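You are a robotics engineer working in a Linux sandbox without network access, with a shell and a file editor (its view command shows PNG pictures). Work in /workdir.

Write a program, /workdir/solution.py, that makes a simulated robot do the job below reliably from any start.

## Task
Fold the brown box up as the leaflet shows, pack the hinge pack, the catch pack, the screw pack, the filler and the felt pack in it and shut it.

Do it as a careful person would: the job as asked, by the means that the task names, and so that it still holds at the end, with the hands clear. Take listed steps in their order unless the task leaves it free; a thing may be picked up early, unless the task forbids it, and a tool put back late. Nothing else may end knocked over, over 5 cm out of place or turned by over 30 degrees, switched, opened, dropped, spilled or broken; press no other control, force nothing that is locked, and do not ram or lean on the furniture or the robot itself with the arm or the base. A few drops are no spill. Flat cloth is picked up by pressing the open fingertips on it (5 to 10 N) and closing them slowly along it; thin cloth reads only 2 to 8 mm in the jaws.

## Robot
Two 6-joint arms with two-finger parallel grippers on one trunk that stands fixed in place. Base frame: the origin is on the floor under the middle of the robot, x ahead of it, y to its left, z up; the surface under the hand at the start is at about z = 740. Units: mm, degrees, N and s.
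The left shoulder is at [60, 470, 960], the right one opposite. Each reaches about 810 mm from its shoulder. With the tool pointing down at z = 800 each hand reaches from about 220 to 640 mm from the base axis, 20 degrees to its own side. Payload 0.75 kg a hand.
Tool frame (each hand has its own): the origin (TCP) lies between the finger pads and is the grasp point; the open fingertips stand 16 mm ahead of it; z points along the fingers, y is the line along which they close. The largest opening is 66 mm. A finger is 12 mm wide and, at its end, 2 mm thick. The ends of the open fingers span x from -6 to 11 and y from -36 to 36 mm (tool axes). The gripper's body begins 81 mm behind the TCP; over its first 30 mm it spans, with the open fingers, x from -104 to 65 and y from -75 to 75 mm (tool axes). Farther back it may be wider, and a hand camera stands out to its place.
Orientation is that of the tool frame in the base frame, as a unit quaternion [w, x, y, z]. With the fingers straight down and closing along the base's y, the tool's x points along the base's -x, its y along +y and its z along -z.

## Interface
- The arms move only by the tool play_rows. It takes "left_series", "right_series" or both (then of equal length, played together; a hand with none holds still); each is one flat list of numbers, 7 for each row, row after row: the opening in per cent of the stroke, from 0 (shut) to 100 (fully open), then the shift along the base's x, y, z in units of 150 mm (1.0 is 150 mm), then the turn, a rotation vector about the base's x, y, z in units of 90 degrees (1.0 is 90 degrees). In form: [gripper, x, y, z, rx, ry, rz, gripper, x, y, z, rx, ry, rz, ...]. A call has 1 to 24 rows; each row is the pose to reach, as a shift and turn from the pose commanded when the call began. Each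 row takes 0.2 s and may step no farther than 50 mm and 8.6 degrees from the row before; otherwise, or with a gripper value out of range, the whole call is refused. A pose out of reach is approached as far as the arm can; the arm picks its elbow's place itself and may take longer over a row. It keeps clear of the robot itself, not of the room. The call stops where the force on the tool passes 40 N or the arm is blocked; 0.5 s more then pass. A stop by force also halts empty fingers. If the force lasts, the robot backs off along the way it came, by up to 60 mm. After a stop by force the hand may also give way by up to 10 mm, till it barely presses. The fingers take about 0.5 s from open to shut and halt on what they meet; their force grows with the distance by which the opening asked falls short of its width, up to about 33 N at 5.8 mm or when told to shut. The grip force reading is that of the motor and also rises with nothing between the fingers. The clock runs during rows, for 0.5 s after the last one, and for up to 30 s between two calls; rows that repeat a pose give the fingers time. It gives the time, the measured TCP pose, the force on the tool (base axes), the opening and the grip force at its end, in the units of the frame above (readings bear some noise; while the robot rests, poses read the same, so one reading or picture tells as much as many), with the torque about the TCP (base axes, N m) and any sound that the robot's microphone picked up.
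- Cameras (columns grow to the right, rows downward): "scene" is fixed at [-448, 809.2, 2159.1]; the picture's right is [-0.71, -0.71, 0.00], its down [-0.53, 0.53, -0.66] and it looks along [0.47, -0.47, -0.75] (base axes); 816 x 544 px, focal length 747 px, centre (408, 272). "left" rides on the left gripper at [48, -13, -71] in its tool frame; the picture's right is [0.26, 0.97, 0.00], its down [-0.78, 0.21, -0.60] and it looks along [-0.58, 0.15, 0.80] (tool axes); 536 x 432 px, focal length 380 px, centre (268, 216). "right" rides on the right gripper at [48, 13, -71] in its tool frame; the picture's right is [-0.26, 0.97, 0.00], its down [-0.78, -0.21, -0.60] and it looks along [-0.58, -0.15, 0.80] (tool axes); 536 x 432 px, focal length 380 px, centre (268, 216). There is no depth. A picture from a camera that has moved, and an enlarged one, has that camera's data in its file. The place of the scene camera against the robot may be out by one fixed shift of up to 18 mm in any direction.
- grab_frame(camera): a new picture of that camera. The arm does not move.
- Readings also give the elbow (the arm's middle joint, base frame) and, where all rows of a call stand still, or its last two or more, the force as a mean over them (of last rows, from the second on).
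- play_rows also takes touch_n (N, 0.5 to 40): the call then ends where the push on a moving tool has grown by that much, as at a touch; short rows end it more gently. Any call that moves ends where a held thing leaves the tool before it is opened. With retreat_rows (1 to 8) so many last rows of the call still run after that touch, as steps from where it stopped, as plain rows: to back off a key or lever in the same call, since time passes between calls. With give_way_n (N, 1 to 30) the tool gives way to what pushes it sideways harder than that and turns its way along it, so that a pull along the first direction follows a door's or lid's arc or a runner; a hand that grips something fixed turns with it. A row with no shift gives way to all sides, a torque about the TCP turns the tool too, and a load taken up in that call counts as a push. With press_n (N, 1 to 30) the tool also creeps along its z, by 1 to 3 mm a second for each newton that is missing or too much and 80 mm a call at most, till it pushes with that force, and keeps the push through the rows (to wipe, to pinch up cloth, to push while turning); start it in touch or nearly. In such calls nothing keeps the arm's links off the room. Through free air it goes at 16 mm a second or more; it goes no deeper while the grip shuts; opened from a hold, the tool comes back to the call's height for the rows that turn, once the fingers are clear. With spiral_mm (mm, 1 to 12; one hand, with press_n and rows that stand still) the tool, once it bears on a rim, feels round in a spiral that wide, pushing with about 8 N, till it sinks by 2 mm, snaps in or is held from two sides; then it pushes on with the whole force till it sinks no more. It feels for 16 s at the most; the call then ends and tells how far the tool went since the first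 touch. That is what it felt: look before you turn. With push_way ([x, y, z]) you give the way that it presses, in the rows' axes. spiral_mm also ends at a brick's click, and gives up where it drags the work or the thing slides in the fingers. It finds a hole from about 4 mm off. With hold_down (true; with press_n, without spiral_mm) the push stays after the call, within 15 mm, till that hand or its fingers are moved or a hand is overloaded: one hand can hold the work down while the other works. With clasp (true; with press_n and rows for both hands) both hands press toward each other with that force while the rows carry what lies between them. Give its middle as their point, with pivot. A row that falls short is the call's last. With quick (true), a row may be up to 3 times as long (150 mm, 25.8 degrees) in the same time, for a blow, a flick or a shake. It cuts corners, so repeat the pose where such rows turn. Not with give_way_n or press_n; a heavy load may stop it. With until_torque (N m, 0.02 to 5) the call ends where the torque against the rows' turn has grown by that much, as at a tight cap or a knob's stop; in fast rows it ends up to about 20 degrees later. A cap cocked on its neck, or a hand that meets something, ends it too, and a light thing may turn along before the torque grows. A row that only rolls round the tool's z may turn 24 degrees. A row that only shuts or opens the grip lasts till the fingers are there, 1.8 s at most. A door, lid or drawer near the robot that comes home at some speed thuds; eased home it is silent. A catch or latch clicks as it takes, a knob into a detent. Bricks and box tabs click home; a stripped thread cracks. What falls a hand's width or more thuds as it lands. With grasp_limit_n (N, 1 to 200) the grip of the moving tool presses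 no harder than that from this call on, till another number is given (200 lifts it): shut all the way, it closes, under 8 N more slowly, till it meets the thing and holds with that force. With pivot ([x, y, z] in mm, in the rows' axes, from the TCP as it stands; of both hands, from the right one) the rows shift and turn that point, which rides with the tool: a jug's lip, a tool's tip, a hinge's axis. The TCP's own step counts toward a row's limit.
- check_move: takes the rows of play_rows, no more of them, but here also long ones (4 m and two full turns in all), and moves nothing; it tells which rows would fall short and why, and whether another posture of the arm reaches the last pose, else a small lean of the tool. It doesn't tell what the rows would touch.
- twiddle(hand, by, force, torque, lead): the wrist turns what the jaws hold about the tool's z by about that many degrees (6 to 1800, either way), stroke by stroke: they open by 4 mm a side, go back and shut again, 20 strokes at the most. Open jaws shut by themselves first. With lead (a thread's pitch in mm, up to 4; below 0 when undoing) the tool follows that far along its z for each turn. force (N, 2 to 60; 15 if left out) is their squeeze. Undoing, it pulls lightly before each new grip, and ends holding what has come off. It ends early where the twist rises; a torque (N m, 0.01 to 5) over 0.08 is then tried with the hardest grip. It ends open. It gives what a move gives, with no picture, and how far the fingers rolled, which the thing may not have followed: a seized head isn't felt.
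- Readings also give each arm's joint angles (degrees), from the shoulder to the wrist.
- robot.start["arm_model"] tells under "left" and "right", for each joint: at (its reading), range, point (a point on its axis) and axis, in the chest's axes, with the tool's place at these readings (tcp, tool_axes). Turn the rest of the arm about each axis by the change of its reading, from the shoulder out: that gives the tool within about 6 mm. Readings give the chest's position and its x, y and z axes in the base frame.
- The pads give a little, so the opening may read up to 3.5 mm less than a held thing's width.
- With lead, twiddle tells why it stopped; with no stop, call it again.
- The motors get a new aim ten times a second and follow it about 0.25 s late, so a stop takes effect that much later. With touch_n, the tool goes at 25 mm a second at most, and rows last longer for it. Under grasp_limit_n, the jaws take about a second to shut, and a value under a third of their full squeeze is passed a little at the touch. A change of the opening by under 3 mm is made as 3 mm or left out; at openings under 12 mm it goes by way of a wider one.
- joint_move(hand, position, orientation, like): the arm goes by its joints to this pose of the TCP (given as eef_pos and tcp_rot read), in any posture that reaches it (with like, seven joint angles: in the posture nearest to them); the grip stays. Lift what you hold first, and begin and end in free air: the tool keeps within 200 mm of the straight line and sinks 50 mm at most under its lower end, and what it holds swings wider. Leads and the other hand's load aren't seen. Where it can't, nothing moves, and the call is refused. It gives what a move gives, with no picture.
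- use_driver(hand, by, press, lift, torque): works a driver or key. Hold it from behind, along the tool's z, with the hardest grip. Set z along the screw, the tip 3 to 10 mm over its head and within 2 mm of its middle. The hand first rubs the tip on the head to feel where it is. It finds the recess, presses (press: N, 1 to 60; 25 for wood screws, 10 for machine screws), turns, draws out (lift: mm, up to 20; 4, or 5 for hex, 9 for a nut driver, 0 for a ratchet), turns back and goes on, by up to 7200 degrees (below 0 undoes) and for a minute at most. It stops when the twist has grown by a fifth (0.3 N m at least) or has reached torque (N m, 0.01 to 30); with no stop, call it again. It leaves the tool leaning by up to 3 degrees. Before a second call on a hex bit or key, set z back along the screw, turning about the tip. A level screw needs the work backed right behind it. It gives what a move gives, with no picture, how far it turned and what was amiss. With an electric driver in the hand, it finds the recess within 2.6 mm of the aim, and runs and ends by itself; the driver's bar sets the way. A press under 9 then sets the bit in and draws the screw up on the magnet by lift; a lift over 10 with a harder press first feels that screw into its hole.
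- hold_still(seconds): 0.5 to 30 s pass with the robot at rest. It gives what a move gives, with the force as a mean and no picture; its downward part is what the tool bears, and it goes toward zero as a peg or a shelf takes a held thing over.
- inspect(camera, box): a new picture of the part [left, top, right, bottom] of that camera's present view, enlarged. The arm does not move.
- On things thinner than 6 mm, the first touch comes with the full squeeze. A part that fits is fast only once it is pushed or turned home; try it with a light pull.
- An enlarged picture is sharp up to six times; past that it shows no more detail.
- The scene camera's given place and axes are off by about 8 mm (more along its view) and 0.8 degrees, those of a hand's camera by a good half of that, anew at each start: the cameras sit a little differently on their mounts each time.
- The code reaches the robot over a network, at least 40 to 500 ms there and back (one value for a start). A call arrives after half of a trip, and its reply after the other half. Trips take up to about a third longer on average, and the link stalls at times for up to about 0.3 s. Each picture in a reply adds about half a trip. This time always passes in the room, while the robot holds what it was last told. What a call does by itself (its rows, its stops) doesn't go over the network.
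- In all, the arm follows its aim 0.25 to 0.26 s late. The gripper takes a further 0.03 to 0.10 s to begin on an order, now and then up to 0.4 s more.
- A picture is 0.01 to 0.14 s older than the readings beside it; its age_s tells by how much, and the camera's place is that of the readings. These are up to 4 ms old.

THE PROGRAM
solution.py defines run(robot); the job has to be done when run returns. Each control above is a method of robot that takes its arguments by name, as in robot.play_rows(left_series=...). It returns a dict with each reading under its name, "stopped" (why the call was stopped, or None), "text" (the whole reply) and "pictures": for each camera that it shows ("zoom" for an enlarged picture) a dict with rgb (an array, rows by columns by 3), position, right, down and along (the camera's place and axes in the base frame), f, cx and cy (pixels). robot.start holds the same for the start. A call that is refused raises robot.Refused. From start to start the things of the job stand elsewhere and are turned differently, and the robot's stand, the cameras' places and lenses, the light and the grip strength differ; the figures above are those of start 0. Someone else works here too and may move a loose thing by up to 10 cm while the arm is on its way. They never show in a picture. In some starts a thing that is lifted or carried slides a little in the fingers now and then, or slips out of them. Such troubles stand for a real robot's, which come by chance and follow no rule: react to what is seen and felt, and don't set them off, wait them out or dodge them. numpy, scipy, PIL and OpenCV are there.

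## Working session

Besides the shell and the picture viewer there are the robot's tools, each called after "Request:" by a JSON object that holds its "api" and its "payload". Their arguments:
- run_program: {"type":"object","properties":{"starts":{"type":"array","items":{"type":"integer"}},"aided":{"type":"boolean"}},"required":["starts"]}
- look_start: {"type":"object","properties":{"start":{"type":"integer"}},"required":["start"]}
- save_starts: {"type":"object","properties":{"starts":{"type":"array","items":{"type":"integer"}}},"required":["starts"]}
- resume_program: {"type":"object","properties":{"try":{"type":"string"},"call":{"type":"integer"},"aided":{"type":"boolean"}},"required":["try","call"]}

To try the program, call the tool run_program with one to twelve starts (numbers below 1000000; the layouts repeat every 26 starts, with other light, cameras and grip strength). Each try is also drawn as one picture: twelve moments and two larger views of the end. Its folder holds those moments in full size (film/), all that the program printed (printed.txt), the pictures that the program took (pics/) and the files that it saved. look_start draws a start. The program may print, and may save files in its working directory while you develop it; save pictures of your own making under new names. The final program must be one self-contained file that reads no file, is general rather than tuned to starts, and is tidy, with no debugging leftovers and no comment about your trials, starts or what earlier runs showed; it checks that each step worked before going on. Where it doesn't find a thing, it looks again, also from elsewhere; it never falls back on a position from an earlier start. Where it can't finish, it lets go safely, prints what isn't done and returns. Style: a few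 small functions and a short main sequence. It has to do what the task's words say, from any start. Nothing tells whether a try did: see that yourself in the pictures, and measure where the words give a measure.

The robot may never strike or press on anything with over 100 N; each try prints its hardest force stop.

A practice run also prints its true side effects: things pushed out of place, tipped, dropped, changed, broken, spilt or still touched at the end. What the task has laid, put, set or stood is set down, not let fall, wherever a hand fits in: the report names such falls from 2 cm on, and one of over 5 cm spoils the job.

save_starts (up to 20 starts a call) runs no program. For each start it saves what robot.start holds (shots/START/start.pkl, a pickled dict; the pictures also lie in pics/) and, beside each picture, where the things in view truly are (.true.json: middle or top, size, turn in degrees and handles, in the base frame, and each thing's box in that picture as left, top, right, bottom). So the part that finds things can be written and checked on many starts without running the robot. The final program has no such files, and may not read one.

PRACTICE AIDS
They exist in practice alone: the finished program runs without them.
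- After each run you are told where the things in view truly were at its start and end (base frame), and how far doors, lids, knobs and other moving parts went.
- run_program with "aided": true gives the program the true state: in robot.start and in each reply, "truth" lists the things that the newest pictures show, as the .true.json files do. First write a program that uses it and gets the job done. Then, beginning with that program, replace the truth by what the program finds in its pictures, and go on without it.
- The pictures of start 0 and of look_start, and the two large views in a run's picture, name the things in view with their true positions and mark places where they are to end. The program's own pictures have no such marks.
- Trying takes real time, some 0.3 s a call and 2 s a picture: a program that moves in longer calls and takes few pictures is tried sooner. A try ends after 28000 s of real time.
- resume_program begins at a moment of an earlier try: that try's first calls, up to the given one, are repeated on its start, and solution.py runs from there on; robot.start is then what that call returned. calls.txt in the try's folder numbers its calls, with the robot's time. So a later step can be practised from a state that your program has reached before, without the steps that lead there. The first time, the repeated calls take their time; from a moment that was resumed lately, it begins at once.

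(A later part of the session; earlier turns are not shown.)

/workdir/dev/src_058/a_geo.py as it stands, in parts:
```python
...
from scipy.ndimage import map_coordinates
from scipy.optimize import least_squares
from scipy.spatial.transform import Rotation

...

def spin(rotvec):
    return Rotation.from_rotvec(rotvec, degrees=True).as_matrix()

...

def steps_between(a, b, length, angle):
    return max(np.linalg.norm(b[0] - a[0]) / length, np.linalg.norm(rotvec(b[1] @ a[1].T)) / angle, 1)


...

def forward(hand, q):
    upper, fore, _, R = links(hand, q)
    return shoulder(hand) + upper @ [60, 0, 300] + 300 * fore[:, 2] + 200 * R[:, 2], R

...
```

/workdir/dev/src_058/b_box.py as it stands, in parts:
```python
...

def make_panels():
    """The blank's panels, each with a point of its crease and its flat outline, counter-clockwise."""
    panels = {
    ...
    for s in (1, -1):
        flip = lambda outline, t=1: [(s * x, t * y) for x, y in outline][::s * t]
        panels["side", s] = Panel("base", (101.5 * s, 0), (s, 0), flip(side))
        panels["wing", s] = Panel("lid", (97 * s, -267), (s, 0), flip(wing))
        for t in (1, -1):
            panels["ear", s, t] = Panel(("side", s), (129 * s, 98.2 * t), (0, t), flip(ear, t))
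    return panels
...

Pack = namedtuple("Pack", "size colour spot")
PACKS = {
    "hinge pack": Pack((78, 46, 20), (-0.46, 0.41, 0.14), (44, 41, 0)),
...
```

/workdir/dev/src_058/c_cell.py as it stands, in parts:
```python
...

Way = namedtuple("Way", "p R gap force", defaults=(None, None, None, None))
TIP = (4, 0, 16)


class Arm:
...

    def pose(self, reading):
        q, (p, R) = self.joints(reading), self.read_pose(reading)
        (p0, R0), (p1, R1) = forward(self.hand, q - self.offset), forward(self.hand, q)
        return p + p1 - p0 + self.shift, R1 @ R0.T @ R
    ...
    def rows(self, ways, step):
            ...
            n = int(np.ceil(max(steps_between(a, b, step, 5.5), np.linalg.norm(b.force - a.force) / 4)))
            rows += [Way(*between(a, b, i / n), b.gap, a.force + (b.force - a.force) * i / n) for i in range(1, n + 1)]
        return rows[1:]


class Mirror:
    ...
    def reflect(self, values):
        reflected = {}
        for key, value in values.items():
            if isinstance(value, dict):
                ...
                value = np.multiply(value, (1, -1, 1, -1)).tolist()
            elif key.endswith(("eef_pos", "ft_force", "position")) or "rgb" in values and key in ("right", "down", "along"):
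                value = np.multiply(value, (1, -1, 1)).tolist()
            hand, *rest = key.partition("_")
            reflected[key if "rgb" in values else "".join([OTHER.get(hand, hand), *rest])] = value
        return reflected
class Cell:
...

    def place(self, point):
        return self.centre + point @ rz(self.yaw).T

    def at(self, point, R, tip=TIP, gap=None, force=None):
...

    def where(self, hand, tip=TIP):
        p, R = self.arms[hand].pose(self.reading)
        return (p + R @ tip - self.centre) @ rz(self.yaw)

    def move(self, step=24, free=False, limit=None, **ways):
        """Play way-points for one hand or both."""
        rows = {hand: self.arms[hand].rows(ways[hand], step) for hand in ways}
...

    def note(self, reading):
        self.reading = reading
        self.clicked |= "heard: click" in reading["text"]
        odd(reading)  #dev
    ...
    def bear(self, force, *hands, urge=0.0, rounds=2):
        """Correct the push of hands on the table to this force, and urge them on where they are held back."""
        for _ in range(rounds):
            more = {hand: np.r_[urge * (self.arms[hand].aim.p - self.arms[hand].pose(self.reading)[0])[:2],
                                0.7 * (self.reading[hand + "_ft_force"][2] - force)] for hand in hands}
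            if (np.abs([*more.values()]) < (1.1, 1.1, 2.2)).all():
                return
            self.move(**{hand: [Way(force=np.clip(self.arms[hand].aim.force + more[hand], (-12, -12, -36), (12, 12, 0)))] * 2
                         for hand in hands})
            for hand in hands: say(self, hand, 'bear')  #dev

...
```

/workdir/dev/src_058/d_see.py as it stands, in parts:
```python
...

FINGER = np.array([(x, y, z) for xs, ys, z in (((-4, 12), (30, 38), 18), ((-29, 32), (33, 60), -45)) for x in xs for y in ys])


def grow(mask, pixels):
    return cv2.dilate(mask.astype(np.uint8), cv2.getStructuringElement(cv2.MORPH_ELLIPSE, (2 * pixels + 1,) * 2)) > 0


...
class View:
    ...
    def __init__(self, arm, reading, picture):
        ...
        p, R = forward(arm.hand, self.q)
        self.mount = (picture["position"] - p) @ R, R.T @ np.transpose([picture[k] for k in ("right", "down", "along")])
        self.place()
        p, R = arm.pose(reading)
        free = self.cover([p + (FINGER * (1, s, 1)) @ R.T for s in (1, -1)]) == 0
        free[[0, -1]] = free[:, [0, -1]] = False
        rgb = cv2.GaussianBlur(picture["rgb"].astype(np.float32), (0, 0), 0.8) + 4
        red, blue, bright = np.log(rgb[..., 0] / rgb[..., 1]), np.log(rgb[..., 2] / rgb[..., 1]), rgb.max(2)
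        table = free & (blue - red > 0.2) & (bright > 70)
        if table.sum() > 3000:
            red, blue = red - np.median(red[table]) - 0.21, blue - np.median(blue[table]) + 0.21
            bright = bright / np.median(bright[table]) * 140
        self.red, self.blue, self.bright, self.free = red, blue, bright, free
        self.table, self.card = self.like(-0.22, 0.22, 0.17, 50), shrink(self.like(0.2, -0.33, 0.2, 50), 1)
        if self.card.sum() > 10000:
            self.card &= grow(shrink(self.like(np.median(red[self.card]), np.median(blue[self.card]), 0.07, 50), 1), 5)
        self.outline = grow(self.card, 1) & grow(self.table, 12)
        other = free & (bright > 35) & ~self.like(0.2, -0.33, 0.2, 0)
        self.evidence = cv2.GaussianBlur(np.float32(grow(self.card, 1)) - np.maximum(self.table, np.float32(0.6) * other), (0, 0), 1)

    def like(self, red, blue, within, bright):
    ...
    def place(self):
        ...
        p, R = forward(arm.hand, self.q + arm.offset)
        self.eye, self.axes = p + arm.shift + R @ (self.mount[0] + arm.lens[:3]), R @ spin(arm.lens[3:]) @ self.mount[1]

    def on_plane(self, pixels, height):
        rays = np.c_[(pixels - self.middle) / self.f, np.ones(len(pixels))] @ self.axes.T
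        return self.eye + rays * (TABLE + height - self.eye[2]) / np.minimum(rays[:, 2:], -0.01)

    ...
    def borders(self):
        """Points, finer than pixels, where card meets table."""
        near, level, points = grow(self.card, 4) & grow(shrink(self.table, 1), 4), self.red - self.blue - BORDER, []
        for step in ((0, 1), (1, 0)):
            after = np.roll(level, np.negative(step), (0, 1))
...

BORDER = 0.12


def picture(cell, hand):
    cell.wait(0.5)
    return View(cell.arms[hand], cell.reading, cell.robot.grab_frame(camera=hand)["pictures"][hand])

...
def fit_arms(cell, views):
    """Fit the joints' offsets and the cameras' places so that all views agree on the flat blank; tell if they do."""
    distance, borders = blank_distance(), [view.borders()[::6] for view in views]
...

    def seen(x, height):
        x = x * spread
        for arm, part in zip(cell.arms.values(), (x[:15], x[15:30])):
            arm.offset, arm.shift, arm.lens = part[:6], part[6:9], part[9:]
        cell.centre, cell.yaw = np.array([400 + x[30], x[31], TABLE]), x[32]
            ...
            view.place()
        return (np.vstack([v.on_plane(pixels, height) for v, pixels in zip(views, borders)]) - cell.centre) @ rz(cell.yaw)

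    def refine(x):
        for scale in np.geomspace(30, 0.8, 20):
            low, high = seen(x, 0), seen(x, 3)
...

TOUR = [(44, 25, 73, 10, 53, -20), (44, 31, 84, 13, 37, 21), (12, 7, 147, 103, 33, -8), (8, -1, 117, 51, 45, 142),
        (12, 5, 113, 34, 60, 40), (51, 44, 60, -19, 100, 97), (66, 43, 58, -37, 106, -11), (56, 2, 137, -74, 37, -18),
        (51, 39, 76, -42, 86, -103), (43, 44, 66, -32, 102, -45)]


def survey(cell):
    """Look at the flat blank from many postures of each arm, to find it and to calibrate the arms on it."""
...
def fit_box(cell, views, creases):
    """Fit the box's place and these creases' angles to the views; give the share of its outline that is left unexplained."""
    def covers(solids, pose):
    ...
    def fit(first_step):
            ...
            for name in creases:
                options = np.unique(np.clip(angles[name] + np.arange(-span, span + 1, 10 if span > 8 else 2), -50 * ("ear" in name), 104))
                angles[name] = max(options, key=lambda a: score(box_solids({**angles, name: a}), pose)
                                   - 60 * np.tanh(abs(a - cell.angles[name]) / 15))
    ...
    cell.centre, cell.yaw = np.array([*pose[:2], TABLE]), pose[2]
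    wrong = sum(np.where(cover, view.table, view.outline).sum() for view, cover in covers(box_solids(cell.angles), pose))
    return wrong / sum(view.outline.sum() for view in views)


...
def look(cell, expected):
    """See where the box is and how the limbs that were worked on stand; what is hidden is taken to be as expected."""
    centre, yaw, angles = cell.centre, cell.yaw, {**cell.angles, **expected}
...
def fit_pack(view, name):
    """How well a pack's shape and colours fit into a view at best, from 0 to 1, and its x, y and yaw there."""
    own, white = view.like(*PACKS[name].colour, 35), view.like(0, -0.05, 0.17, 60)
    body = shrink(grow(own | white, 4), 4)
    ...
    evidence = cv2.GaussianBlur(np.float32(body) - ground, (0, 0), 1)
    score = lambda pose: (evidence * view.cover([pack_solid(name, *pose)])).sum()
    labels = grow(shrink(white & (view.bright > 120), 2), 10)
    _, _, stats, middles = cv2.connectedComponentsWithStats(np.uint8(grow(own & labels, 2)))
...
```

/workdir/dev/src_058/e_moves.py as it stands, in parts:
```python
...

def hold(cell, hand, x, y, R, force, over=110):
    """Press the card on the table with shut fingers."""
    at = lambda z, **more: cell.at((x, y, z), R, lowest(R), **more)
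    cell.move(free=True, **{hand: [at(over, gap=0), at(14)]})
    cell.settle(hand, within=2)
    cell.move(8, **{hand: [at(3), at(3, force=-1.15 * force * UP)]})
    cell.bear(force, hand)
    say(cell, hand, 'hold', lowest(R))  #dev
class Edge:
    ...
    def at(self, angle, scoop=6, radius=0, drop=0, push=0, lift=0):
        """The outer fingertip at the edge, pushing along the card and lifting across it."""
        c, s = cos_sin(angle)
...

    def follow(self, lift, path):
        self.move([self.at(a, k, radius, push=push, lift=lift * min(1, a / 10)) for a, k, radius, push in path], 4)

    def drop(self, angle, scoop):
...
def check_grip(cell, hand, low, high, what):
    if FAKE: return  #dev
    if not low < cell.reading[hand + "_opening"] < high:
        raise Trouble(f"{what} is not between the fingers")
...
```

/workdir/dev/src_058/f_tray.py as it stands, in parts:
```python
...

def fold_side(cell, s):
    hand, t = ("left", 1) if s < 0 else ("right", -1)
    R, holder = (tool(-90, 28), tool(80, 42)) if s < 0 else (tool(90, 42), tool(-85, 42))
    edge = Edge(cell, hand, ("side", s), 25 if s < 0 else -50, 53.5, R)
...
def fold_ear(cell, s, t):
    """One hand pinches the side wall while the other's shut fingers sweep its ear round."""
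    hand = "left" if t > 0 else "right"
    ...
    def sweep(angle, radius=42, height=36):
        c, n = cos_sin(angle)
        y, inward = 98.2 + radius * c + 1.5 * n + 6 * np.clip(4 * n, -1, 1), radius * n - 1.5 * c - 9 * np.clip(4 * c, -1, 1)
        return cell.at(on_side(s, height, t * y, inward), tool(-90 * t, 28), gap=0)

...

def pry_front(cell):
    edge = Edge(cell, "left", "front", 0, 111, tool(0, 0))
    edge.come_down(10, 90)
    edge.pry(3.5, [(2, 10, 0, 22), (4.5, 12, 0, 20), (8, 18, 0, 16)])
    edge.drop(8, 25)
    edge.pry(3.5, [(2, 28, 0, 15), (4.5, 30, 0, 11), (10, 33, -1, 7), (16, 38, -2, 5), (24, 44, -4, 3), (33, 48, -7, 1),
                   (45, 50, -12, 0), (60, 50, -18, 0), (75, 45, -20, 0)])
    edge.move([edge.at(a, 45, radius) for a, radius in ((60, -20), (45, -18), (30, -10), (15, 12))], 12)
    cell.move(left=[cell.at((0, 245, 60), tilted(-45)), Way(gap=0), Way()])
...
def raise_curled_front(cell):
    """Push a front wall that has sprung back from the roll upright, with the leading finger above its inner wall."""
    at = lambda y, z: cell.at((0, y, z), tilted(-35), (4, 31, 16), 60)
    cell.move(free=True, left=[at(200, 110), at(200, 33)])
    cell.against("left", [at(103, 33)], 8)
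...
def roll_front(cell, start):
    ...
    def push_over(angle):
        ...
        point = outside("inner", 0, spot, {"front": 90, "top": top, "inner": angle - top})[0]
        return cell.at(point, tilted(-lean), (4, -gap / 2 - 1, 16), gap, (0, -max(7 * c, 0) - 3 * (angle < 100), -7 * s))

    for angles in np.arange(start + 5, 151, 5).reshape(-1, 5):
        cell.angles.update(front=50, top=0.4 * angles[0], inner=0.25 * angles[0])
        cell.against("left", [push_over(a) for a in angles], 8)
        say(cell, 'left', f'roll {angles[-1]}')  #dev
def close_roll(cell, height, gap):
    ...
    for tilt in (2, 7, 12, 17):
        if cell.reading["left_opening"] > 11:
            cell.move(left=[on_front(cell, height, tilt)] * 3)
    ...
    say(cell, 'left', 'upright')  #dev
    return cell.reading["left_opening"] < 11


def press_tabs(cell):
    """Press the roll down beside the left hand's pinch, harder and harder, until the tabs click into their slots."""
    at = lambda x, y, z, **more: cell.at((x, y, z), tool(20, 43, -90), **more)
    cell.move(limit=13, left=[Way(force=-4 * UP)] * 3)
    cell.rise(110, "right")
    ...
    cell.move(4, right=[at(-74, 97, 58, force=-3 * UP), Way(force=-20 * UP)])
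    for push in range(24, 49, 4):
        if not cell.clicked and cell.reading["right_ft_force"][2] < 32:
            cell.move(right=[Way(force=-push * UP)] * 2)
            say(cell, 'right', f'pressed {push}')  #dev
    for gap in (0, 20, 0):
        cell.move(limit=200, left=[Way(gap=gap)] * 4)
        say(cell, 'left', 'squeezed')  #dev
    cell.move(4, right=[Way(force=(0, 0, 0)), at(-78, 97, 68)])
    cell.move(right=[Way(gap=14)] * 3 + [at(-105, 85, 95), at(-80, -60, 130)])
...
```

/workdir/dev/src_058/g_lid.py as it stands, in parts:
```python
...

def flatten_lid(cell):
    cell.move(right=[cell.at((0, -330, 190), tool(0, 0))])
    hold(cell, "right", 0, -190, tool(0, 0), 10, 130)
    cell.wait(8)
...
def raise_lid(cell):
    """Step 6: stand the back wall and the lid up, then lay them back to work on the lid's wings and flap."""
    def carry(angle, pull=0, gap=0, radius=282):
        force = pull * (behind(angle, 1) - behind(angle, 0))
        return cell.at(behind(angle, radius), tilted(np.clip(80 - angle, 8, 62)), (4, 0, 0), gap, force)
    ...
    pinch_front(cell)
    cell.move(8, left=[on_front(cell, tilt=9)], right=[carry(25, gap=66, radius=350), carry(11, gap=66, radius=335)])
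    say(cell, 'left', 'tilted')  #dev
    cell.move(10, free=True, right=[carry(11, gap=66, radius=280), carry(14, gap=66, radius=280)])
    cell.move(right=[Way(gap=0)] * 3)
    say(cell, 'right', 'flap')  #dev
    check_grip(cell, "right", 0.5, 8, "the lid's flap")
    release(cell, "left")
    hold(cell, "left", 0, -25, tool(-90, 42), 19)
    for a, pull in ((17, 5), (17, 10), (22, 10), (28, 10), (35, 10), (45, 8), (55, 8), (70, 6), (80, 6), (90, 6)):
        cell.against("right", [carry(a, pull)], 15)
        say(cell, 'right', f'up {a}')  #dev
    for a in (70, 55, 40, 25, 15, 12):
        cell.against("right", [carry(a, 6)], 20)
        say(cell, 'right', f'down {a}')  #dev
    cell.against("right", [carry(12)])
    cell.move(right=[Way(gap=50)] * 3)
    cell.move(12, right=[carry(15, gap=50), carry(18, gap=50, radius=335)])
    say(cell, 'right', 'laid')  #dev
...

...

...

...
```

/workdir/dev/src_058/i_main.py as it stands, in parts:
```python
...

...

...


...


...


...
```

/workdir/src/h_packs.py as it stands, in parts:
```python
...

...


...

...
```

```bash
cd /workdir/src
cat > /tmp/ed1.py <<'E'
def rep(f,*pairs):
    f='/workdir/src/'+f;s=open(f).read()
    for a,b in pairs:
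        assert s.count(a)==1,(f,a,s.count(a)); s=s.replace(a,b)
    open(f,'w').write(s)

rep('a_geo.py',
('''def spin(rotvec):
    return Rotation.from_rotvec(rotvec, degrees=True).as_matrix()''','''def spin(vector):
    return Rotation.from_rotvec(vector, degrees=True).as_matrix()'''),
('''def steps_between(a, b, length, angle):
''','''def steps_between(a, b, length, angle):
    """How many steps of at most this length and angle lead from pose a to pose b."""
'''),
('''def forward(hand, q):
''','''def forward(hand, q):
    """The tool's pose at these joint angles."""
'''))

rep('b_box.py',
('''def make_panels():''','''def flipped(outline, s, t=1):
    return [(s * x, t * y) for x, y in outline][::s * t]


def make_panels():'''),
('''    """The blank's panels, each with a point of its crease and its flat outline, counter-clockwise."""''',
'''    """The blank's panels, each with a point of its crease and its flat outline.

    Sides, wings and ears carry signs in their names: s is 1 far from the robot, t is 1 at the front wall.
    """'''),
('''        flip = lambda outline, t=1: [(s * x, t * y) for x, y in outline][::s * t]
''',''),
('flip(side)','flipped(side, s)'),('flip(wing)','flipped(wing, s)'),('flip(ear, t)','flipped(ear, s, t)'),
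('''Pack = namedtuple("Pack", "size colour spot")
''','''# A pack's size, its colour (as View.like takes it) and its spot in the box (x, y, the hand's heading).
Pack = namedtuple("Pack", "size colour spot")
'''))

rep('c_cell.py',
('''Way = namedtuple("Way", "p R gap force", defaults=(None, None, None, None))
TIP = (4, 0, 16)
''','''# A way-point: the tool's position and orientation, the fingers' gap and the force that they are to exert.
Way = namedtuple("Way", "p R gap force", defaults=(None, None, None, None))
TIP = (4, 0, 16)
'''),
('''    def pose(self, reading):
''','''    def pose(self, reading):
        """Where the tool truly is, by the calibration."""
'''),
('''            elif key.endswith(("eef_pos", "ft_force", "position")) or "rgb" in values and key in ("right", "down", "along"):
''','''            elif key.endswith(("eef_pos", "ft_force", "position")) or is_picture and key in CAMERA_AXES:
'''),
('''        reflected = {}
''','''        reflected, is_picture = {}, "rgb" in values
'''),
('reflected[key if "rgb" in values else','reflected[key if is_picture else'),
('''TIP = (4, 0, 16)
''','''TIP = (4, 0, 16)
CAMERA_AXES = ("right", "down", "along")
'''),
('''    def place(self, point):
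''','''    def place(self, point):
        """From the box's frame to the robot's."""
'''),
('''    def where(self, hand, tip=TIP):
''','''    def where(self, hand, tip=TIP):
        """Where a point of the tool is in the box's frame."""
'''),
('''        """Play way-points for one hand or both."""''','''        """Play way-points for one hand or both; free says that they touch nothing, limit caps the grip."""'''),
('''            rows += [Way(*between(a, b, i / n), b.gap, a.force + (b.force - a.force) * i / n) for i in range(1, n + 1)]
''','''            rows += [Way(*between(a, b, i / n), b.gap, a.force + (b.force - a.force) * i / n)
                     for i in range(1, n + 1)]
'''),
('''    def note(self, reading):
''','''    def note(self, reading):
        """Keep a reply, listen for the tabs' click, and give the step up after a stop."""
'''),
('''        for _ in range(rounds):
            more = {hand: np.r_[urge * (self.arms[hand].aim.p - self.arms[hand].pose(self.reading)[0])[:2],
                                0.7 * (self.reading[hand + "_ft_force"][2] - force)] for hand in hands}
            if (np.abs([*more.values()]) < (1.1, 1.1, 2.2)).all():
                return
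            self.move(**{hand: [Way(force=np.clip(self.arms[hand].aim.force + more[hand], (-12, -12, -36), (12, 12, 0)))] * 2
                         for hand in hands})
''','''        arms = [self.arms[hand] for hand in hands]
        for _ in range(rounds):
            more = np.array([np.r_[urge * (arm.aim.p - arm.pose(self.reading)[0])[:2],
                                   0.7 * (self.pressing(arm.hand) - force)] for arm in arms])
            if (np.abs(more) < (1.1, 1.1, 2.2)).all():
                return
            forces = np.clip(more + [arm.aim.force for arm in arms], (-12, -12, -36), (12, 12, 0))
            self.move(**{hand: [Way(force=push)] * 2 for hand, push in zip(hands, forces)})
'''),
('''    def move(self, step=24''','''    def pressing(self, hand):
        return self.reading[hand + "_ft_force"][2]

    def opening(self, hand):
        return self.reading[hand + "_opening"]

    def move(self, step=24'''))

rep('d_see.py',
('''FINGER = np.array([(x, y, z) for xs, ys, z in (((-4, 12), (30, 38), 18), ((-29, 32), (33, 60), -45)) for x in xs for y in ys])
''','''# The corners of an open finger, in the tool's frame.
FINGER = np.array([*product((-4, 12), (30, 38), [18]), *product((-29, 32), (33, 60), [-45])])

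# Postures from which a hand's camera sees the blank, spread so that each joint's offset shows.
TOUR = [(44, 25, 73, 10, 53, -20), (44, 31, 84, 13, 37, 21), (12, 7, 147, 103, 33, -8), (8, -1, 117, 51, 45, 142),
        (12, 5, 113, 34, 60, 40), (51, 44, 60, -19, 100, 97), (66, 43, 58, -37, 106, -11), (56, 2, 137, -74, 37, -18),
        (51, 39, 76, -42, 86, -103), (43, 44, 66, -32, 102, -45)]
'''),
('''TOUR = [(44, 25, 73, 10, 53, -20), (44, 31, 84, 13, 37, 21), (12, 7, 147, 103, 33, -8), (8, -1, 117, 51, 45, 142),
        (12, 5, 113, 34, 60, 40), (51, 44, 60, -19, 100, 97), (66, 43, 58, -37, 106, -11), (56, 2, 137, -74, 37, -18),
        (51, 39, 76, -42, 86, -103), (43, 44, 66, -32, 102, -45)]


def survey''','def survey'),
('''    return cv2.dilate(mask.astype(np.uint8), cv2.getStructuringElement(cv2.MORPH_ELLIPSE, (2 * pixels + 1,) * 2)) > 0
''','''    disc = cv2.getStructuringElement(cv2.MORPH_ELLIPSE, (2 * pixels + 1,) * 2)
    return cv2.dilate(mask.astype(np.uint8), disc) > 0
'''),
('''        self.mount = (picture["position"] - p) @ R, R.T @ np.transpose([picture[k] for k in ("right", "down", "along")])
        self.place()
        p, R = arm.pose(reading)
        free = self.cover([p + (FINGER * (1, s, 1)) @ R.T for s in (1, -1)]) == 0
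        free[[0, -1]] = free[:, [0, -1]] = False
        rgb = cv2.GaussianBlur(picture["rgb"].astype(np.float32), (0, 0), 0.8) + 4
        red, blue, bright = np.log(rgb[..., 0] / rgb[..., 1]), np.log(rgb[..., 2] / rgb[..., 1]), rgb.max(2)
        table = free & (blue - red > 0.2) & (bright > 70)
        if table.sum() > 3000:
            red, blue = red - np.median(red[table]) - 0.21, blue - np.median(blue[table]) + 0.21
            bright = bright / np.median(bright[table]) * 140
        self.red, self.blue, self.bright, self.free = red, blue, bright, free
        self.table, self.card = self.like(-0.22, 0.22, 0.17, 50), shrink(self.like(0.2, -0.33, 0.2, 50), 1)
        if self.card.sum() > 10000:
            self.card &= grow(shrink(self.like(np.median(red[self.card]), np.median(blue[self.card]), 0.07, 50), 1), 5)
        self.outline = grow(self.card, 1) & grow(self.table, 12)
        other = free & (bright > 35) & ~self.like(0.2, -0.33, 0.2, 0)
        self.evidence = cv2.GaussianBlur(np.float32(grow(self.card, 1)) - np.maximum(self.table, np.float32(0.6) * other), (0, 0), 1)
''','''        self.mount = (picture["position"] - p) @ R, R.T @ np.transpose([picture[axis] for axis in CAMERA_AXES])
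        self.place()
        p, R = arm.pose(reading)
        self.free = self.cover([p + (FINGER * (1, s, 1)) @ R.T for s in (1, -1)]) == 0
        self.free[[0, -1]] = self.free[:, [0, -1]] = False
        self.balance(picture["rgb"])
        self.sort_colours()

    def balance(self, rgb):
        """Split the picture into hue and brightness, and scale both so that the table always looks the same."""
        rgb = cv2.GaussianBlur(rgb.astype(np.float32), (0, 0), 0.8) + 4
        red, blue, bright = np.log(rgb[..., 0] / rgb[..., 1]), np.log(rgb[..., 2] / rgb[..., 1]), rgb.max(2)
        table = self.free & (blue - red > 0.2) & (bright > 70)
        if table.sum() > 3000:
            red, blue = red - np.median(red[table]) - 0.21, blue - np.median(blue[table]) + 0.21
            bright = bright / np.median(bright[table]) * 140
        self.red, self.blue, self.bright = red, blue, bright

    def sort_colours(self):
        """Mark the table, the card and the card's outline, and how much each pixel speaks for card."""
        self.table, self.card = self.like(*TABLE_COLOUR, 50), shrink(self.like(*CARD_COLOUR, 50), 1)
        if self.card.sum() > 10000:
            core = self.like(np.median(self.red[self.card]), np.median(self.blue[self.card]), 0.07, 50)
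            self.card &= grow(shrink(core, 1), 5)
        self.outline = grow(self.card, 1) & grow(self.table, 12)
        other = self.free & (self.bright > 35) & ~self.like(*CARD_COLOUR, 0)
        against = np.maximum(self.table, np.float32(0.6) * other)
        self.evidence = cv2.GaussianBlur(np.float32(grow(self.card, 1)) - against, (0, 0), 1)
'''),
('''# The corners of an open finger''','''# Colours as View.like takes them, and the hue (red less blue) at which card turns into table.
TABLE_COLOUR, CARD_COLOUR, WHITE = (-0.22, 0.22, 0.17), (0.2, -0.33, 0.2), (0, -0.05, 0.17)
BORDER = 0.12

# The corners of an open finger'''),
('''

BORDER = 0.12


def picture''','''

def picture'''),
('view.like(0, -0.05, 0.17, 60)','view.like(*WHITE, 60)'),
('''        self.eye, self.axes = p + arm.shift + R @ (self.mount[0] + arm.lens[:3]), R @ spin(arm.lens[3:]) @ self.mount[1]
''','''        self.eye = p + arm.shift + R @ (self.mount[0] + arm.lens[:3])
        self.axes = R @ spin(arm.lens[3:]) @ self.mount[1]
'''),
('''    def on_plane(self, pixels, height):
''','''    def on_plane(self, pixels, height):
        """Where the pixels' rays are this high over the table."""
'''),
('''        near, level, points = grow(self.card, 4) & grow(shrink(self.table, 1), 4), self.red - self.blue - BORDER, []
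''','''        near = grow(self.card, 4) & grow(shrink(self.table, 1), 4)
        level, points = self.red - self.blue - BORDER, []
'''),
('''    """Fit the joints' offsets and the cameras' places so that all views agree on the flat blank; tell if they do."""''',
'''    """Fit the joints' offsets and the cameras' places until all views agree on the blank; tell if they do."""'''),
('''    def seen(x, height):
        x = x * spread
''','''    def seen(x, height):
        """Adopt the unknowns x, and give the borders in the box's frame as if they lay at this height."""
        x = x * spread
'''),
('''        return (np.vstack([v.on_plane(pixels, height) for v, pixels in zip(views, borders)]) - cell.centre) @ rz(cell.yaw)

    def refine(x):
''','''        points = np.vstack([view.on_plane(pixels, height) for view, pixels in zip(views, borders)])
        return (points - cell.centre) @ rz(cell.yaw)

    def refine(x):
        """Robust Gauss-Newton steps; give the share of the borders that end on the blank's outline."""
'''),
('''    """Fit the box's place and these creases' angles to the views; give the share of its outline that is left unexplained."""''',
'''    """Fit the box's place and these creases to the views; give the share of its outline left unexplained."""'''),
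('''                options = np.unique(np.clip(angles[name] + np.arange(-span, span + 1, 10 if span > 8 else 2), -50 * ("ear" in name), 104))
''','''                changes = np.arange(-span, span + 1, 10 if span > 8 else 2)
                options = np.unique(np.clip(angles[name] + changes, -50 if "ear" in name else 0, 104))
'''),
('''    wrong = sum(np.where(cover, view.table, view.outline).sum() for view, cover in covers(box_solids(cell.angles), pose))
    return wrong / sum(view.outline.sum() for view in views)
''','''    fitted = covers(box_solids(cell.angles), pose)
    wrong = sum(np.where(cover, view.table, view.outline).sum() for view, cover in fitted)
    return (wrong + 1) / (sum(view.outline.sum() for view in views) + 1)
'''),
('''    """See where the box is and how the limbs that were worked on stand; what is hidden is taken to be as expected."""''',
'''    """See where the box is and how the limbs worked on stand; what is hidden is taken to be as expected."""'''),
('''    score = lambda pose: (evidence * view.cover([pack_solid(name, *pose)])).sum()
''',''),
('''    own, white = view.like''','''    def score(pose):
        return (evidence * view.cover([pack_solid(name, *pose)])).sum()

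    own, white = view.like'''))

rep('e_moves.py',
('''def hold(cell, hand, x, y, R, force, over=110):
    """Press the card on the table with shut fingers."""
    at = lambda z, **more: cell.at((x, y, z), R, lowest(R), **more)
    cell.move(free=True, **{hand: [at(over, gap=0), at(14)]})
    cell.settle(hand, within=2)
    cell.move(8, **{hand: [at(3), at(3, force=-1.15 * force * UP)]})
''','''def hold(cell, hand, x, y, R, force, over=110, level=3):
    """Come from the height over and press with shut fingers on card that lies at this level."""
    def at(z, **more):
        return cell.at((x, y, z), R, lowest(R), **more)

    cell.move(free=True, **{hand: [at(over, gap=0), at(level + 11)]})
    cell.settle(hand, within=2)
    cell.move(8, **{hand: [at(level), at(level, force=-1.15 * force * UP)]})
'''),
('''        """The outer fingertip at the edge, pushing along the card and lifting across it."""''',
'''        """The outer fingertip at the edge, tipped by scoop, pushing along the card and lifting across it."""'''),
('''    def follow(self, lift, path):
''','''    def follow(self, lift, path):
        """Carry the edge on along such a path."""
'''),
('''    if not low < cell.reading[hand + "_opening"] < high:''','''    if not low < cell.opening(hand) < high:'''))

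rep('f_tray.py',
('''def fold_side(cell, s):
''','''def fold_side(cell, s):
    """Step 2: one hand holds the base while the other bends a side wall so far over that it springs back upright."""
'''),
('''    """One hand pinches the side wall while the other's shut fingers sweep its ear round."""''',
'''    """Step 3: one hand pinches the side wall while the other's shut fingers sweep its ear round."""'''),
('''        y, inward = 98.2 + radius * c + 1.5 * n + 6 * np.clip(4 * n, -1, 1), radius * n - 1.5 * c - 9 * np.clip(4 * c, -1, 1)
''','''        y = 98.2 + radius * c + 1.5 * n + 6 * np.clip(4 * n, -1, 1)
        inward = radius * n - 1.5 * c - 9 * np.clip(4 * c, -1, 1)
'''),
('''def pry_front(cell):
''','''def pry_front(cell):
    """Lift the long front strip by its edge, far enough for a gap to stay under it."""
'''),
('''    edge.pry(3.5, [(2, 28, 0, 15), (4.5, 30, 0, 11), (10, 33, -1, 7), (16, 38, -2, 5), (24, 44, -4, 3), (33, 48, -7, 1),
                   (45, 50, -12, 0), (60, 50, -18, 0), (75, 45, -20, 0)])
''','''    edge.pry(3.5, [(2, 28, 0, 15), (4.5, 30, 0, 11), (10, 33, -1, 7), (16, 38, -2, 5), (24, 44, -4, 3),
                   (33, 48, -7, 1), (45, 50, -12, 0), (60, 50, -18, 0), (75, 45, -20, 0)])
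'''),
('''    """Push a front wall that has sprung back from the roll upright, with the leading finger above its inner wall."""
    at = lambda y, z: cell.at((0, y, z), tilted(-35), (4, 31, 16), 60)
''','''    """Push a front wall that has sprung back from the roll upright, with one finger above its inner wall."""
    def at(y, z):
        return cell.at((0, y, z), tilted(-35), (4, 31, 16), 60)

'''),
('''        return cell.at(point, tilted(-lean), (4, -gap / 2 - 1, 16), gap, (0, -max(7 * c, 0) - 3 * (angle < 100), -7 * s))
''','''        force = (0, -max(7 * c, 0) - 3 * (angle < 100), -7 * s)
        return cell.at(point, tilted(-lean), (4, -gap / 2 - 1, 16), gap, force)
'''),
('''        cell.angles.update(front=50, top=0.4 * angles[0], inner=0.25 * angles[0])
''','''        cell.angles.update(front=50, top=0.4 * angles[0], inner=0.25 * angles[0])  # how it rests if let go here
'''),
('''        if cell.reading["left_opening"] > 11:''','''        if cell.opening("left") > 11:'''),
('''    return cell.reading["left_opening"] < 11''','''    return cell.opening("left") < 11'''),
('''def press_tabs(cell):
    """Press the roll down beside the left hand's pinch, harder and harder, until the tabs click into their slots."""
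    at = lambda x, y, z, **more: cell.at((x, y, z), tool(20, 43, -90), **more)
''','''def press_harder(cell, most, until_click=False):
    """Raise the right hand's downward push step by step."""
    arm = cell.arms["right"]
    while cell.pressing("right") < most and arm.aim.force[2] > -47 and not (until_click and cell.clicked):
        cell.move(right=[Way(force=arm.aim.force - 4 * UP)] * 2)
        say(cell, 'right', f'pressed {-arm.aim.force[2]:.0f}')  #dev


def press_tabs(cell):
    """Press the roll down beside the left hand's pinch until the tabs click, then on until its top lies flat."""
    def at(x, y, z, **more):
        return cell.at((x, y, z), tool(20, 43, -90), **more)

'''),
('''    for push in range(24, 49, 4):
        if not cell.clicked and cell.reading["right_ft_force"][2] < 32:
            cell.move(right=[Way(force=-push * UP)] * 2)
            say(cell, 'right', f'pressed {push}')  #dev
    for gap in (0, 20, 0):
        cell.move(limit=200, left=[Way(gap=gap)] * 4)
        say(cell, 'left', 'squeezed')  #dev
''','''    press_harder(cell, 32, until_click=True)
    for gap in (0, 20):
        cell.move(limit=200, left=[Way(gap=gap)] * 4)
        say(cell, 'left', 'squeezed')  #dev
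    press_harder(cell, 28)
    cell.wait(8)
    cell.move(left=[Way(gap=0)] * 4)
    say(cell, 'left', 'squeezed')  #dev
'''))

rep('g_lid.py',
('''def flatten_lid(cell):
''','''def flatten_lid(cell):
    """Press the lid on the table until its creases let it lie there."""
'''),
('''    def carry(angle, pull=0, gap=0, radius=282):
        force''','''    def by_flap(angle, pull=0, gap=0, radius=282):
        force'''),
('''    cell.move(8, left=[on_front(cell, tilt=9)], right=[carry(25, gap=66, radius=350), carry(11, gap=66, radius=335)])
''','''    cell.move(8, left=[on_front(cell, tilt=9)], right=[by_flap(25, 0, 66, 350), by_flap(11, 0, 66, 335)])
'''),
('right=[carry(11, gap=66, radius=280), carry(14, gap=66, radius=280)]','right=[by_flap(11, 0, 66, 280), by_flap(14, 0, 66, 280)]'),
('[carry(a, pull)]','[by_flap(a, pull)]'),('[carry(a, 6)]','[by_flap(a, 6)]'),('[carry(12)]','[by_flap(12)]'),
('[carry(15, gap=50), carry(18, gap=50, radius=335)]','[by_flap(15, 0, 50), by_flap(18, 0, 50, 335)]'),
('''    for a in (70, 55, 40, 25, 15, 12):
''','''    check_grip(cell, "right", 0.5, 8, "the lid's flap")
    for a in (70, 55, 40, 25, 15, 12):
'''),
('''def fold_wing(cell, s):
''','''def fold_wing(cell, s):
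    """Step 7: bend a wing so far over that it springs back to lean a little inward."""
'''),
('''def fold_flap(cell):
''','''def fold_flap(cell):
    """Step 7: crease the flap, which is bent the rest of the way as the lid comes down."""
'''))
s=open('/workdir/src/g_lid.py').read()
s=s[:s.index('def shut(cell):')]+'''def swing_lid_up(cell):
    """Get under the lid and push it up, while the left hand keeps the box from sliding."""
    def under(angle, radius, lean):
        return cell.at(behind(angle, radius), tilted(lean), gap=0)

    def backstop(y, z, **more):
        return cell.at((0, y, z), tilted(-55), **more)

    flat = cell.angles["back"] + cell.angles["lid"] < 14
    cell.move(right=[under(35, 345, 55), under(20, 350, 60), under(7.5, 310, 63)])
    if flat:
        pinch_front(cell)
        cell.move(8, left=[on_front(cell, tilt=10)])
    say(cell, 'left', 'tilted')  #dev
    cell.move(10, right=[under(9.5, 230, 63), under(20, 230, 72)])
    say(cell, 'right', 'under')  #dev
    if flat:
        cell.move(8, left=[on_front(cell)])
        release(cell, "left", 30, 52)
    else:
        cell.move(left=[backstop(190, 110)])
    cell.move(12, left=[backstop(130, 75), backstop(118, 46, gap=0), backstop(104, 46)])
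    say(cell, 'left', 'backstop')  #dev
    for stroke in ((20, 230, 72), (35, 228, 72), (50, 222, 72), (65, 210, 70), (72, 165, 65), (72, 112, 62)):
        cell.move(12, right=[under(*stroke)])
        say(cell, 'right', 'stroke')  #dev


def on_hinge(cell, lid, back=89, push=0):
    """The right hand astride the lid's crease: the upper fingertip on the lid, the lower behind the back wall."""
    point = outside("lid", 0, -211, {"back": back, "lid": lid})[0]
    lean = min(np.degrees(np.arccos((point[1] + 105) / 66)), 62)
    return cell.at(point, tilted(lean), (4, 34, 16), 66, (0, push, 0))


def tip_lid_over(cell):
    """Stand the back wall against the ears and bend the lid forward over the tray."""
    for lid, back in ((0, 72), (0, 72), (0, 85), (15, 89), (30, 89)):
        cell.move(6, right=[on_hinge(cell, lid, back)])
        say(cell, 'right', 'astride')  #dev
    cell.angles.update(back=70, lid=50)  # how it rests if let go from here on
    for lid in (40, 50, 58, 65):
        cell.move(6, right=[on_hinge(cell, lid, push=3)])
        say(cell, 'right', f'astride {lid}')  #dev


def tuck_flap(cell):
    """Bend the flap in behind the front wall as the lid comes down, and press the lid home."""
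    def corner(lid, lean, gap=45, down=0, push=0, inset=43):
        """The left hand astride the flap's crease: one fingertip on the lid, the other in front of the flap."""
        point = outside("lid", 0, inset - 347.8, {"back": 89, "lid": lid})[0]
        return cell.at(point, tilted(-lean), (4, -gap / 2 - 1, 16), gap, (0, -push, -down))

    cell.move(12, free=True, left=[cell.at((0, 150, 46), tilted(-55)), cell.at((0, 150, 180), tilted(-25), gap=45),
                                   corner(48, 0, inset=12)])
    say(cell, 'left', 'over', (4, -23.5, 16))  #dev
    cell.move(6, left=[corner(66, 0, down=1, inset=30)])
    say(cell, 'left', 'on lid', (4, -23.5, 16))  #dev
    for lid, lean, inset, push in ((67, 5, 35, 3), (68, 8, 40, 5), (69, 11, 45, 7), (75, 16, 45, 7), (82, 22, 44, 7)):
        cell.move(4, left=[corner(lid, lean, 45, 2, push, inset)], right=[on_hinge(cell, 65, push=push)])
        say(cell, 'left', f'flap {lid}', (4, -23.5, 16))  #dev
    cell.move(6, left=[corner(82, 12, 45, 2)] + [corner(82, 5, 66, 2)] * 2, right=[on_hinge(cell, 65, push=1)])
    say(cell, 'left', 'let go', (4, -34, 16))  #dev
    cell.move(5, left=[corner(91, 5, 66, 5)])
    cell.wait(10)
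    say(cell, 'left', 'home', (4, -34, 16))  #dev


def shut(cell):
    """Step 8: swing the lid over, with its wings and its flap inside the walls."""
    swing_lid_up(cell)
    tip_lid_over(cell)
    tuck_flap(cell)
    cell.move(8, right=[Way(force=(0, 0, 0)), cell.at((0, -110, 100), tilted(30))])
    cell.rise(60, "left")
    say(cell, 'left', 'off')  #dev
    cell.rise(100, "left", "right")


def press_rim(cell):
    """Press the top of the rolled wall flat again, as handling the box works it up a little."""
    hold(cell, "left", 0, 100, tool(-90, 0), 26, over=130, level=57)
    cell.wait(8)
    cell.rise(80, "left")
'''
open('/workdir/src/g_lid.py','w').write(s)

rep('h_packs.py',
('''SCANS = [''','''# Lookouts (x, y, height, heading, lean) that together show each hand's side of the table.
SCANS = ['''),
('''    options = sorted((abs(lean - wanted) + 2 * abs(askew) + 3 * abs(tilt) + abs(wrap(heading - SIDE[hand] * (30 - wanted))) / 10,
                      heading + askew, lean, tilt)
                     for heading, askew, lean, tilt in product(headings, (0, -12, 12, -24, 24), (0, 15, 25, 35), (0, -8, 8)))
    for _, heading, lean, tilt in options:
''','''    options = []
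    for heading, askew, lean, tilt in product(headings, (0, -12, 12, -24, 24), (0, 15, 25, 35), (0, -8, 8)):
        twist = abs(wrap(heading - SIDE[hand] * (30 - wanted)))
        options.append((abs(lean - wanted) + 2 * abs(askew) + 3 * abs(tilt) + twist / 10, heading + askew, lean, tilt))
    for _, heading, lean, tilt in sorted(options):
'''),
('''    spot = max(spots, key=lambda spot: min(np.linalg.norm(others - spot, axis=1).min(), 95) - abs(spot[0] - 450) / 50 - abs(spot[1]) / 20)
    carry(cell, hand, name, R, (*spot, 0), tool(80 * SIDE[hand], lean), 34)
''','''    carry(cell, hand, name, R, (*max(spots, key=merit), 0), tool(80 * SIDE[hand], lean), 34)
'''),
('''    """Move a pack to a free place on its own side of the table."""
''','''    """Move a pack to a free place on its own side of the table."""
    def merit(spot):
        return min(np.linalg.norm(others - spot, axis=1).min(), 95) - abs(spot[0] - 450) / 50 - abs(spot[1]) / 20

'''),
('''    spots = product(range(345, 561, 5), (380, 410)) if hand == "left" else product(range(345, 601, 5), (-480, -510))
''','''    last_x, rows = (560, (380, 410)) if hand == "left" else (600, (-480, -510))
    spots = product(range(345, last_x + 1, 5), rows)
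'''),
('''    return sum(np.count_nonzero(view.cover([tray]) & view.free & (view.bright > 70) & ~grow(view.card, 2)) for view in cell.views)
''','''    return sum(np.count_nonzero(view.cover([tray]) & view.free & (view.bright > 70) & ~grow(view.card, 2))
               for view in cell.views)
'''),
('''def pack(cell, name):
''','''def pack(cell, name):
    """Set a pack down on its spot in the tray."""
'''))

rep('i_main.py',
('''        with suppress(Trouble):
            cell.move(12, limit=200, **{hand: [Way(arm.aim.p + height * UP, gap=min(cell.reading[hand + "_opening"] + wider, 66)), Way()]
                                        for hand, arm in cell.arms.items()})
''','''        ways = {hand: [Way(arm.aim.p + height * UP, gap=min(cell.opening(hand) + wider, 66)), Way()]
                for hand, arm in cell.arms.items()}
        with suppress(Trouble):
            cell.move(12, limit=200, **ways)
'''),
('''    """Try a fold, with the box at one place after another, until its creases are seen to stand at the least sum."""''',
'''    """Try a fold once for each place of the box (None: as it lies), until its creases are seen to sum to least."""'''),
('''def make_room(cell):
''','''def make_room(cell):
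    """Find the packs, and move those aside that would be in the way of the folding."""
'''),
('''    here = [(413, -5)] * 4
    fold(cell, "fold the far side", [(406, -5)] * 4, {("side", 1): 88}, 78, fold_side, 1)
    fold(cell, "fold the near side", [(x, -5) for x in (414, 414, 427, 427, 406)], {("side", -1): 88}, 78, fold_side, -1)
    for s, t in ((1, -1), (-1, -1), (-1, 1), (1, 1)):
        fold(cell, "fold an ear", here, {("ear", s, t): 88}, 55, fold_ear, s, t)
    cell.clicked = False
    fold(cell, "roll the front wall", here[:1] + [None] * 4, {"front": 90, "top": 90, "inner": 90}, 200, fold_front)
''','''    fold(cell, "fold the far side", places(-5, 406, 398, 414), {("side", 1): 88}, 78, fold_side, 1)
    fold(cell, "fold the near side", places(-5, 414, 427, 406), {("side", -1): 88}, 78, fold_side, -1)
    for s, t in ((1, -1), (-1, -1), (-1, 1), (1, 1)):
        fold(cell, "fold an ear", [(413, -5)] * 5, {("ear", s, t): 88}, 55, fold_ear, s, t)
    cell.clicked = False
    rolled = {"front": 90, "top": 90, "inner": 90}
    fold(cell, "roll the front wall", [(413, -5)] + [None] * 4, rolled, 200, fold_front)
'''),
('''    fold(cell, "fold the near wing", [(x, 145) for x in (404, 404, 417, 417, 395)], {("wing", -1): 98}, 84, fold_wing, -1)
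    fold(cell, "fold the far wing", [(398, 145)] * 4, {("wing", 1): 98}, 84, fold_wing, 1)
    fold(cell, "fold the flap", [(398, 145)] * 4, {"flap": 60}, 44, fold_flap)
''','''    fold(cell, "fold the near wing", places(145, 404, 417, 395), {("wing", -1): 98}, 84, fold_wing, -1)
    fold(cell, "fold the far wing", places(145, 398, 388, 408), {("wing", 1): 98}, 84, fold_wing, 1)
    fold(cell, "fold the flap", places(145, 398, 388, 408), {"flap": 60}, 44, fold_flap)
'''),
('''def fold(cell, what, places,''','''def places(y, best, second, third):
    """Places of the box for one try after another, as an edge that slips in one posture may bite in the next."""
    return [(x, y) for x in (best, best, second, second, third, third, best, best)]


def fold(cell, what, tries,'''),
('for place in places:','for place in tries:'),
('''    fold(cell, "shut the box", [(390, 0), None, None, None], {"back": 90, "lid": 90, "flap": 90}, 262, shut)
''','''    closed = {"back": 90, "lid": 90, "flap": 90}
    fold(cell, "shut the box", [(390, 0)] + [None] * 3, closed, 262, shut)
    fold(cell, "press the rim flat", [None] * 2, closed, 262, press_rim)
'''))
rep('a_geo.py',('from scipy.optimize import least_squares\n',''))
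E
python3 /tmp/ed1.py && ./all.sh && grep -n least_squares *.py | grep -v '^t[0-9]'; awk 'length>120 && !/#dev/{print FILENAME": "FNR": "length}' a_geo.py b_box.py c_cell.py d_see.py e_moves.py f_tray.py g_lid.py h_packs.py i_main.py; grep -n "lambda" a_geo.py b_box.py c_cell.py d_see.py e_moves.py f_tray.py g_lid.py h_packs.py i_main.py | grep "= lambda"; cat rp.py rd.py
```

```text
"""replays a recorded run offline with a chattier say()"""
import sys,os,pickle,numpy as np
sys.path.insert(0,'/workdir/src')
from rd import load
run=sys.argv[1];start,C=load(run);lo,hi=int(sys.argv[2]),int(sys.argv[3])
g={};exec(compile(open(f'/workdir/runs/{run}/solution.py').read(),'s','exec'),g)
class R:
    Refused=Exception
    def __init__(s): s.start=start;s.i=0;s.truth=start.get('truth')
    def __getattr__(s,n):
        def call(**k):
            if s.i>=hi: sys.exit()
            s.i+=1;r=C[s.i-1][2];s.truth=r.get('truth') or s.truth;return r
        return call
robot=R();g['Rec']=lambda *a:robot;g['log']=lambda *a:None
order=g['Arm'].order
def o(s,w): r=order(s,w);s.told=r[2];return r
g['Arm'].order=o;note=g['Cell'].note
np.set_printoptions(suppress=True,precision=2,linewidth=220)
def n(c,r):
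    note(c,r)
    if robot.i>=lo:
        for h in sys.argv[4:]:
            A=c.arms[h];q=A.joints(r);sag,play=g['sag_and_play'](h,q)
            print(robot.i,h[0],'err',(A.pose(r)[0]-A.aim.p).round(1),'ff',A.aim.force.round(),'F',np.round(r[h+'_ft_force']),'T',r[h+'_torque'],'\n     strain',A.told+A.offset+sag-q,'qerr',q-A.q,'drift',A.drift.round(1),'trim',np.where(A.drift>0,A.trim[1],A.trim[0]))
g['Cell'].note=n;os.chdir('/tmp');g['run'](robot)
import pickle,sys,numpy as np
np.set_printoptions(suppress=True,precision=1,linewidth=200)
def load(run):
    out=[]
    with open(f'/workdir/runs/{run}/rec.pkl','rb') as f:
        start=pickle.load(f)
        while True:
            try: out.append(pickle.load(f))
            except EOFError: break
    return start,out
if __name__=='__main__':
    start,C=load(sys.argv[1]);h=sys.argv[4]
    for i in range(int(sys.argv[2]),int(sys.argv[3])):
        n,k,r=C[i]
        if 'clock' not in r: print(i+1,n);continue
        s=np.reshape(k.get(h+'_series',[0]*7),(-1,7))
        print(i+1,n,len(s),s[-1,1:4]*150,r['clock'],r[h+'_eef_pos'],r[h+'_ft_force'],r[h+'_torque'],r[h+'_joint angles'])
```

```bash
cd /workdir/src; python3 - <<'E'
import json,pickle
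for n in range(20):
    T=json.load(open(f'/workdir/shots/{n}/pics/000_scene.true.json'))['things']
    print(n,[(t['name'],t.get('centre',t.get('top')),t.get('size'),t.get('yaw')) for t in T if 'brown' not in t['name'] and 'pack' not in t['name'] and t['name']!='filler'])
E
cat > /tmp/cmp.py <<'E'
"""replays a recorded run against the present solution.py and tells where the calls first differ"""
import sys,os,numpy as np
sys.path.insert(0,'/workdir/src');from rd import load
start,C=load(sys.argv[1]);g={};exec(compile(open('/workdir/solution.py').read(),'s','exec'),g)
class R:
    Refused=type('Refused',(Exception,),{})
    def __init__(s): s.start=start;s.i=0;s.truth=start.get('truth')
    def __getattr__(s,n):
        def call(**k):
            if s.i>=len(C): print('beyond the end',n);sys.exit()
            n0,k0,r=C[s.i];s.i+=1
            same=n==n0 and k.keys()==k0.keys() and all(np.shape(k[a])==np.shape(k0[a]) and (k[a]==k0[a] if isinstance(k[a],str) else np.allclose(k[a],k0[a],atol=1e-6)) for a in k)
            if not same: print('differs at',s.i,'of',len(C),n,n0,list(k),list(k0));sys.exit()
            if isinstance(r,str): raise s.Refused(r)
            s.truth=r.get('truth') or s.truth;return r
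        return call
robot=R();g['Rec']=lambda *a:robot;g['REC']=robot;g['log']=lambda *a:None;os.chdir('/tmp');g['run'](robot);print('same to the end',robot.i,len(C))
E
cp /tmp/cmp.py cmp.py; time python3 cmp.py 059_start28
```

```text
0 []
1 []
2 []
3 []
4 []
5 []
6 []
7 []
8 []
9 []
10 []
11 []
12 []
13 []
14 [('wide door rail', [383.0, -903.0, 755.0], [50.0, 218.0, 30.0], -90.0), ('narrow door rail', [383.0, -978.0, 755.0], [40.0, 218.0, 30.0], -90.0)]
15 []
16 []
17 []
18 []
19 []
differs at 79 of 840 play_rows play_rows ['grasp_limit_n', 'left_series', 'right_series'] ['grasp_limit_n', 'left_series', 'right_series']
real	0m9.275s
user	0m9.466s
sys	0m1.679s
```

```bash
cd /workdir/src; sed -i "s#open('/workdir/solution.py')#open(sys.argv[2] if len(sys.argv)>2 else '/workdir/solution.py')#; s#n,n0,list(k),list(k0))#n,n0,[(a,np.shape(k[a]),np.shape(k0[a]),np.abs(np.subtract(k[a],k0[a])).max() if np.shape(k[a])==np.shape(k0[a]) else 0) for a in k if a in k0 and not isinstance(k[a],str)])#" cmp.py; python3 cmp.py 059_start28; timeout 500 python3 cmp.py 059_start28 /workdir/runs/059_start28/solution.py
```

```text
differs at 79 of 840 play_rows play_rows [('grasp_limit_n', (), (), np.int64(0)), ('left_series', (28,), (28,), np.float64(0.0)), ('right_series', (28,), (28,), np.float64(0.0017734278990385976))]
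differs at 79 of 840 play_rows play_rows [('grasp_limit_n', (), (), np.int64(0)), ('left_series', (28,), (28,), np.float64(0.0)), ('right_series', (28,), (28,), np.float64(0.0017734278990385976))]
```

```bash
cd /workdir/src; cat > cmp.py <<'E'
"""replays a recorded run against its own program and the present solution.py and tells where their calls differ"""
import sys,os,numpy as np
sys.path.insert(0,'/workdir/src');from rd import load
from multiprocessing import Pool
start,C=load(sys.argv[1])
def calls(path):
    g={};exec(compile(open(path).read(),'s','exec'),g);out=[]
    class R:
        Refused=type('Refused',(Exception,),{})
        def __init__(s): s.start=start;s.i=0;s.truth=start.get('truth')
        def __getattr__(s,n):
            def call(**k):
                out.append((n,k))
                if s.i>=len(C) or C[s.i][0]!=n: sys.exit()
                r=C[s.i][2];s.i+=1
                if isinstance(r,str): raise s.Refused(r)
                s.truth=r.get('truth') or s.truth;return r
            return call
    robot=R();g['Rec']=lambda *a:robot;g['REC']=robot;g['log']=g['print']=lambda *a:None;os.chdir('/tmp')
    try: g['run'](robot)
    except SystemExit: pass
    return out
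A,B=Pool(2).map(calls,[f'/workdir/runs/{sys.argv[1]}/solution.py','/workdir/solution.py'])
same=lambda n,k,n0,k0:n==n0 and k.keys()==k0.keys() and all(np.shape(k[a])==np.shape(k0[a]) and (k[a]==k0[a] if isinstance(k[a],str) else np.allclose(k[a],k0[a],atol=1e-6)) for a in k)
print(len(C),len(A),len(B),'differ:',[i+1 for i,(a,b) in enumerate(zip(A,B)) if not same(*a,*b)][:30])
E
time python3 cmp.py 059_start28
```

```text
840 840 827 differ: [460, 819, 820, 821, 822]
real	0m49.403s
user	1m34.090s
sys	0m2.596s
```

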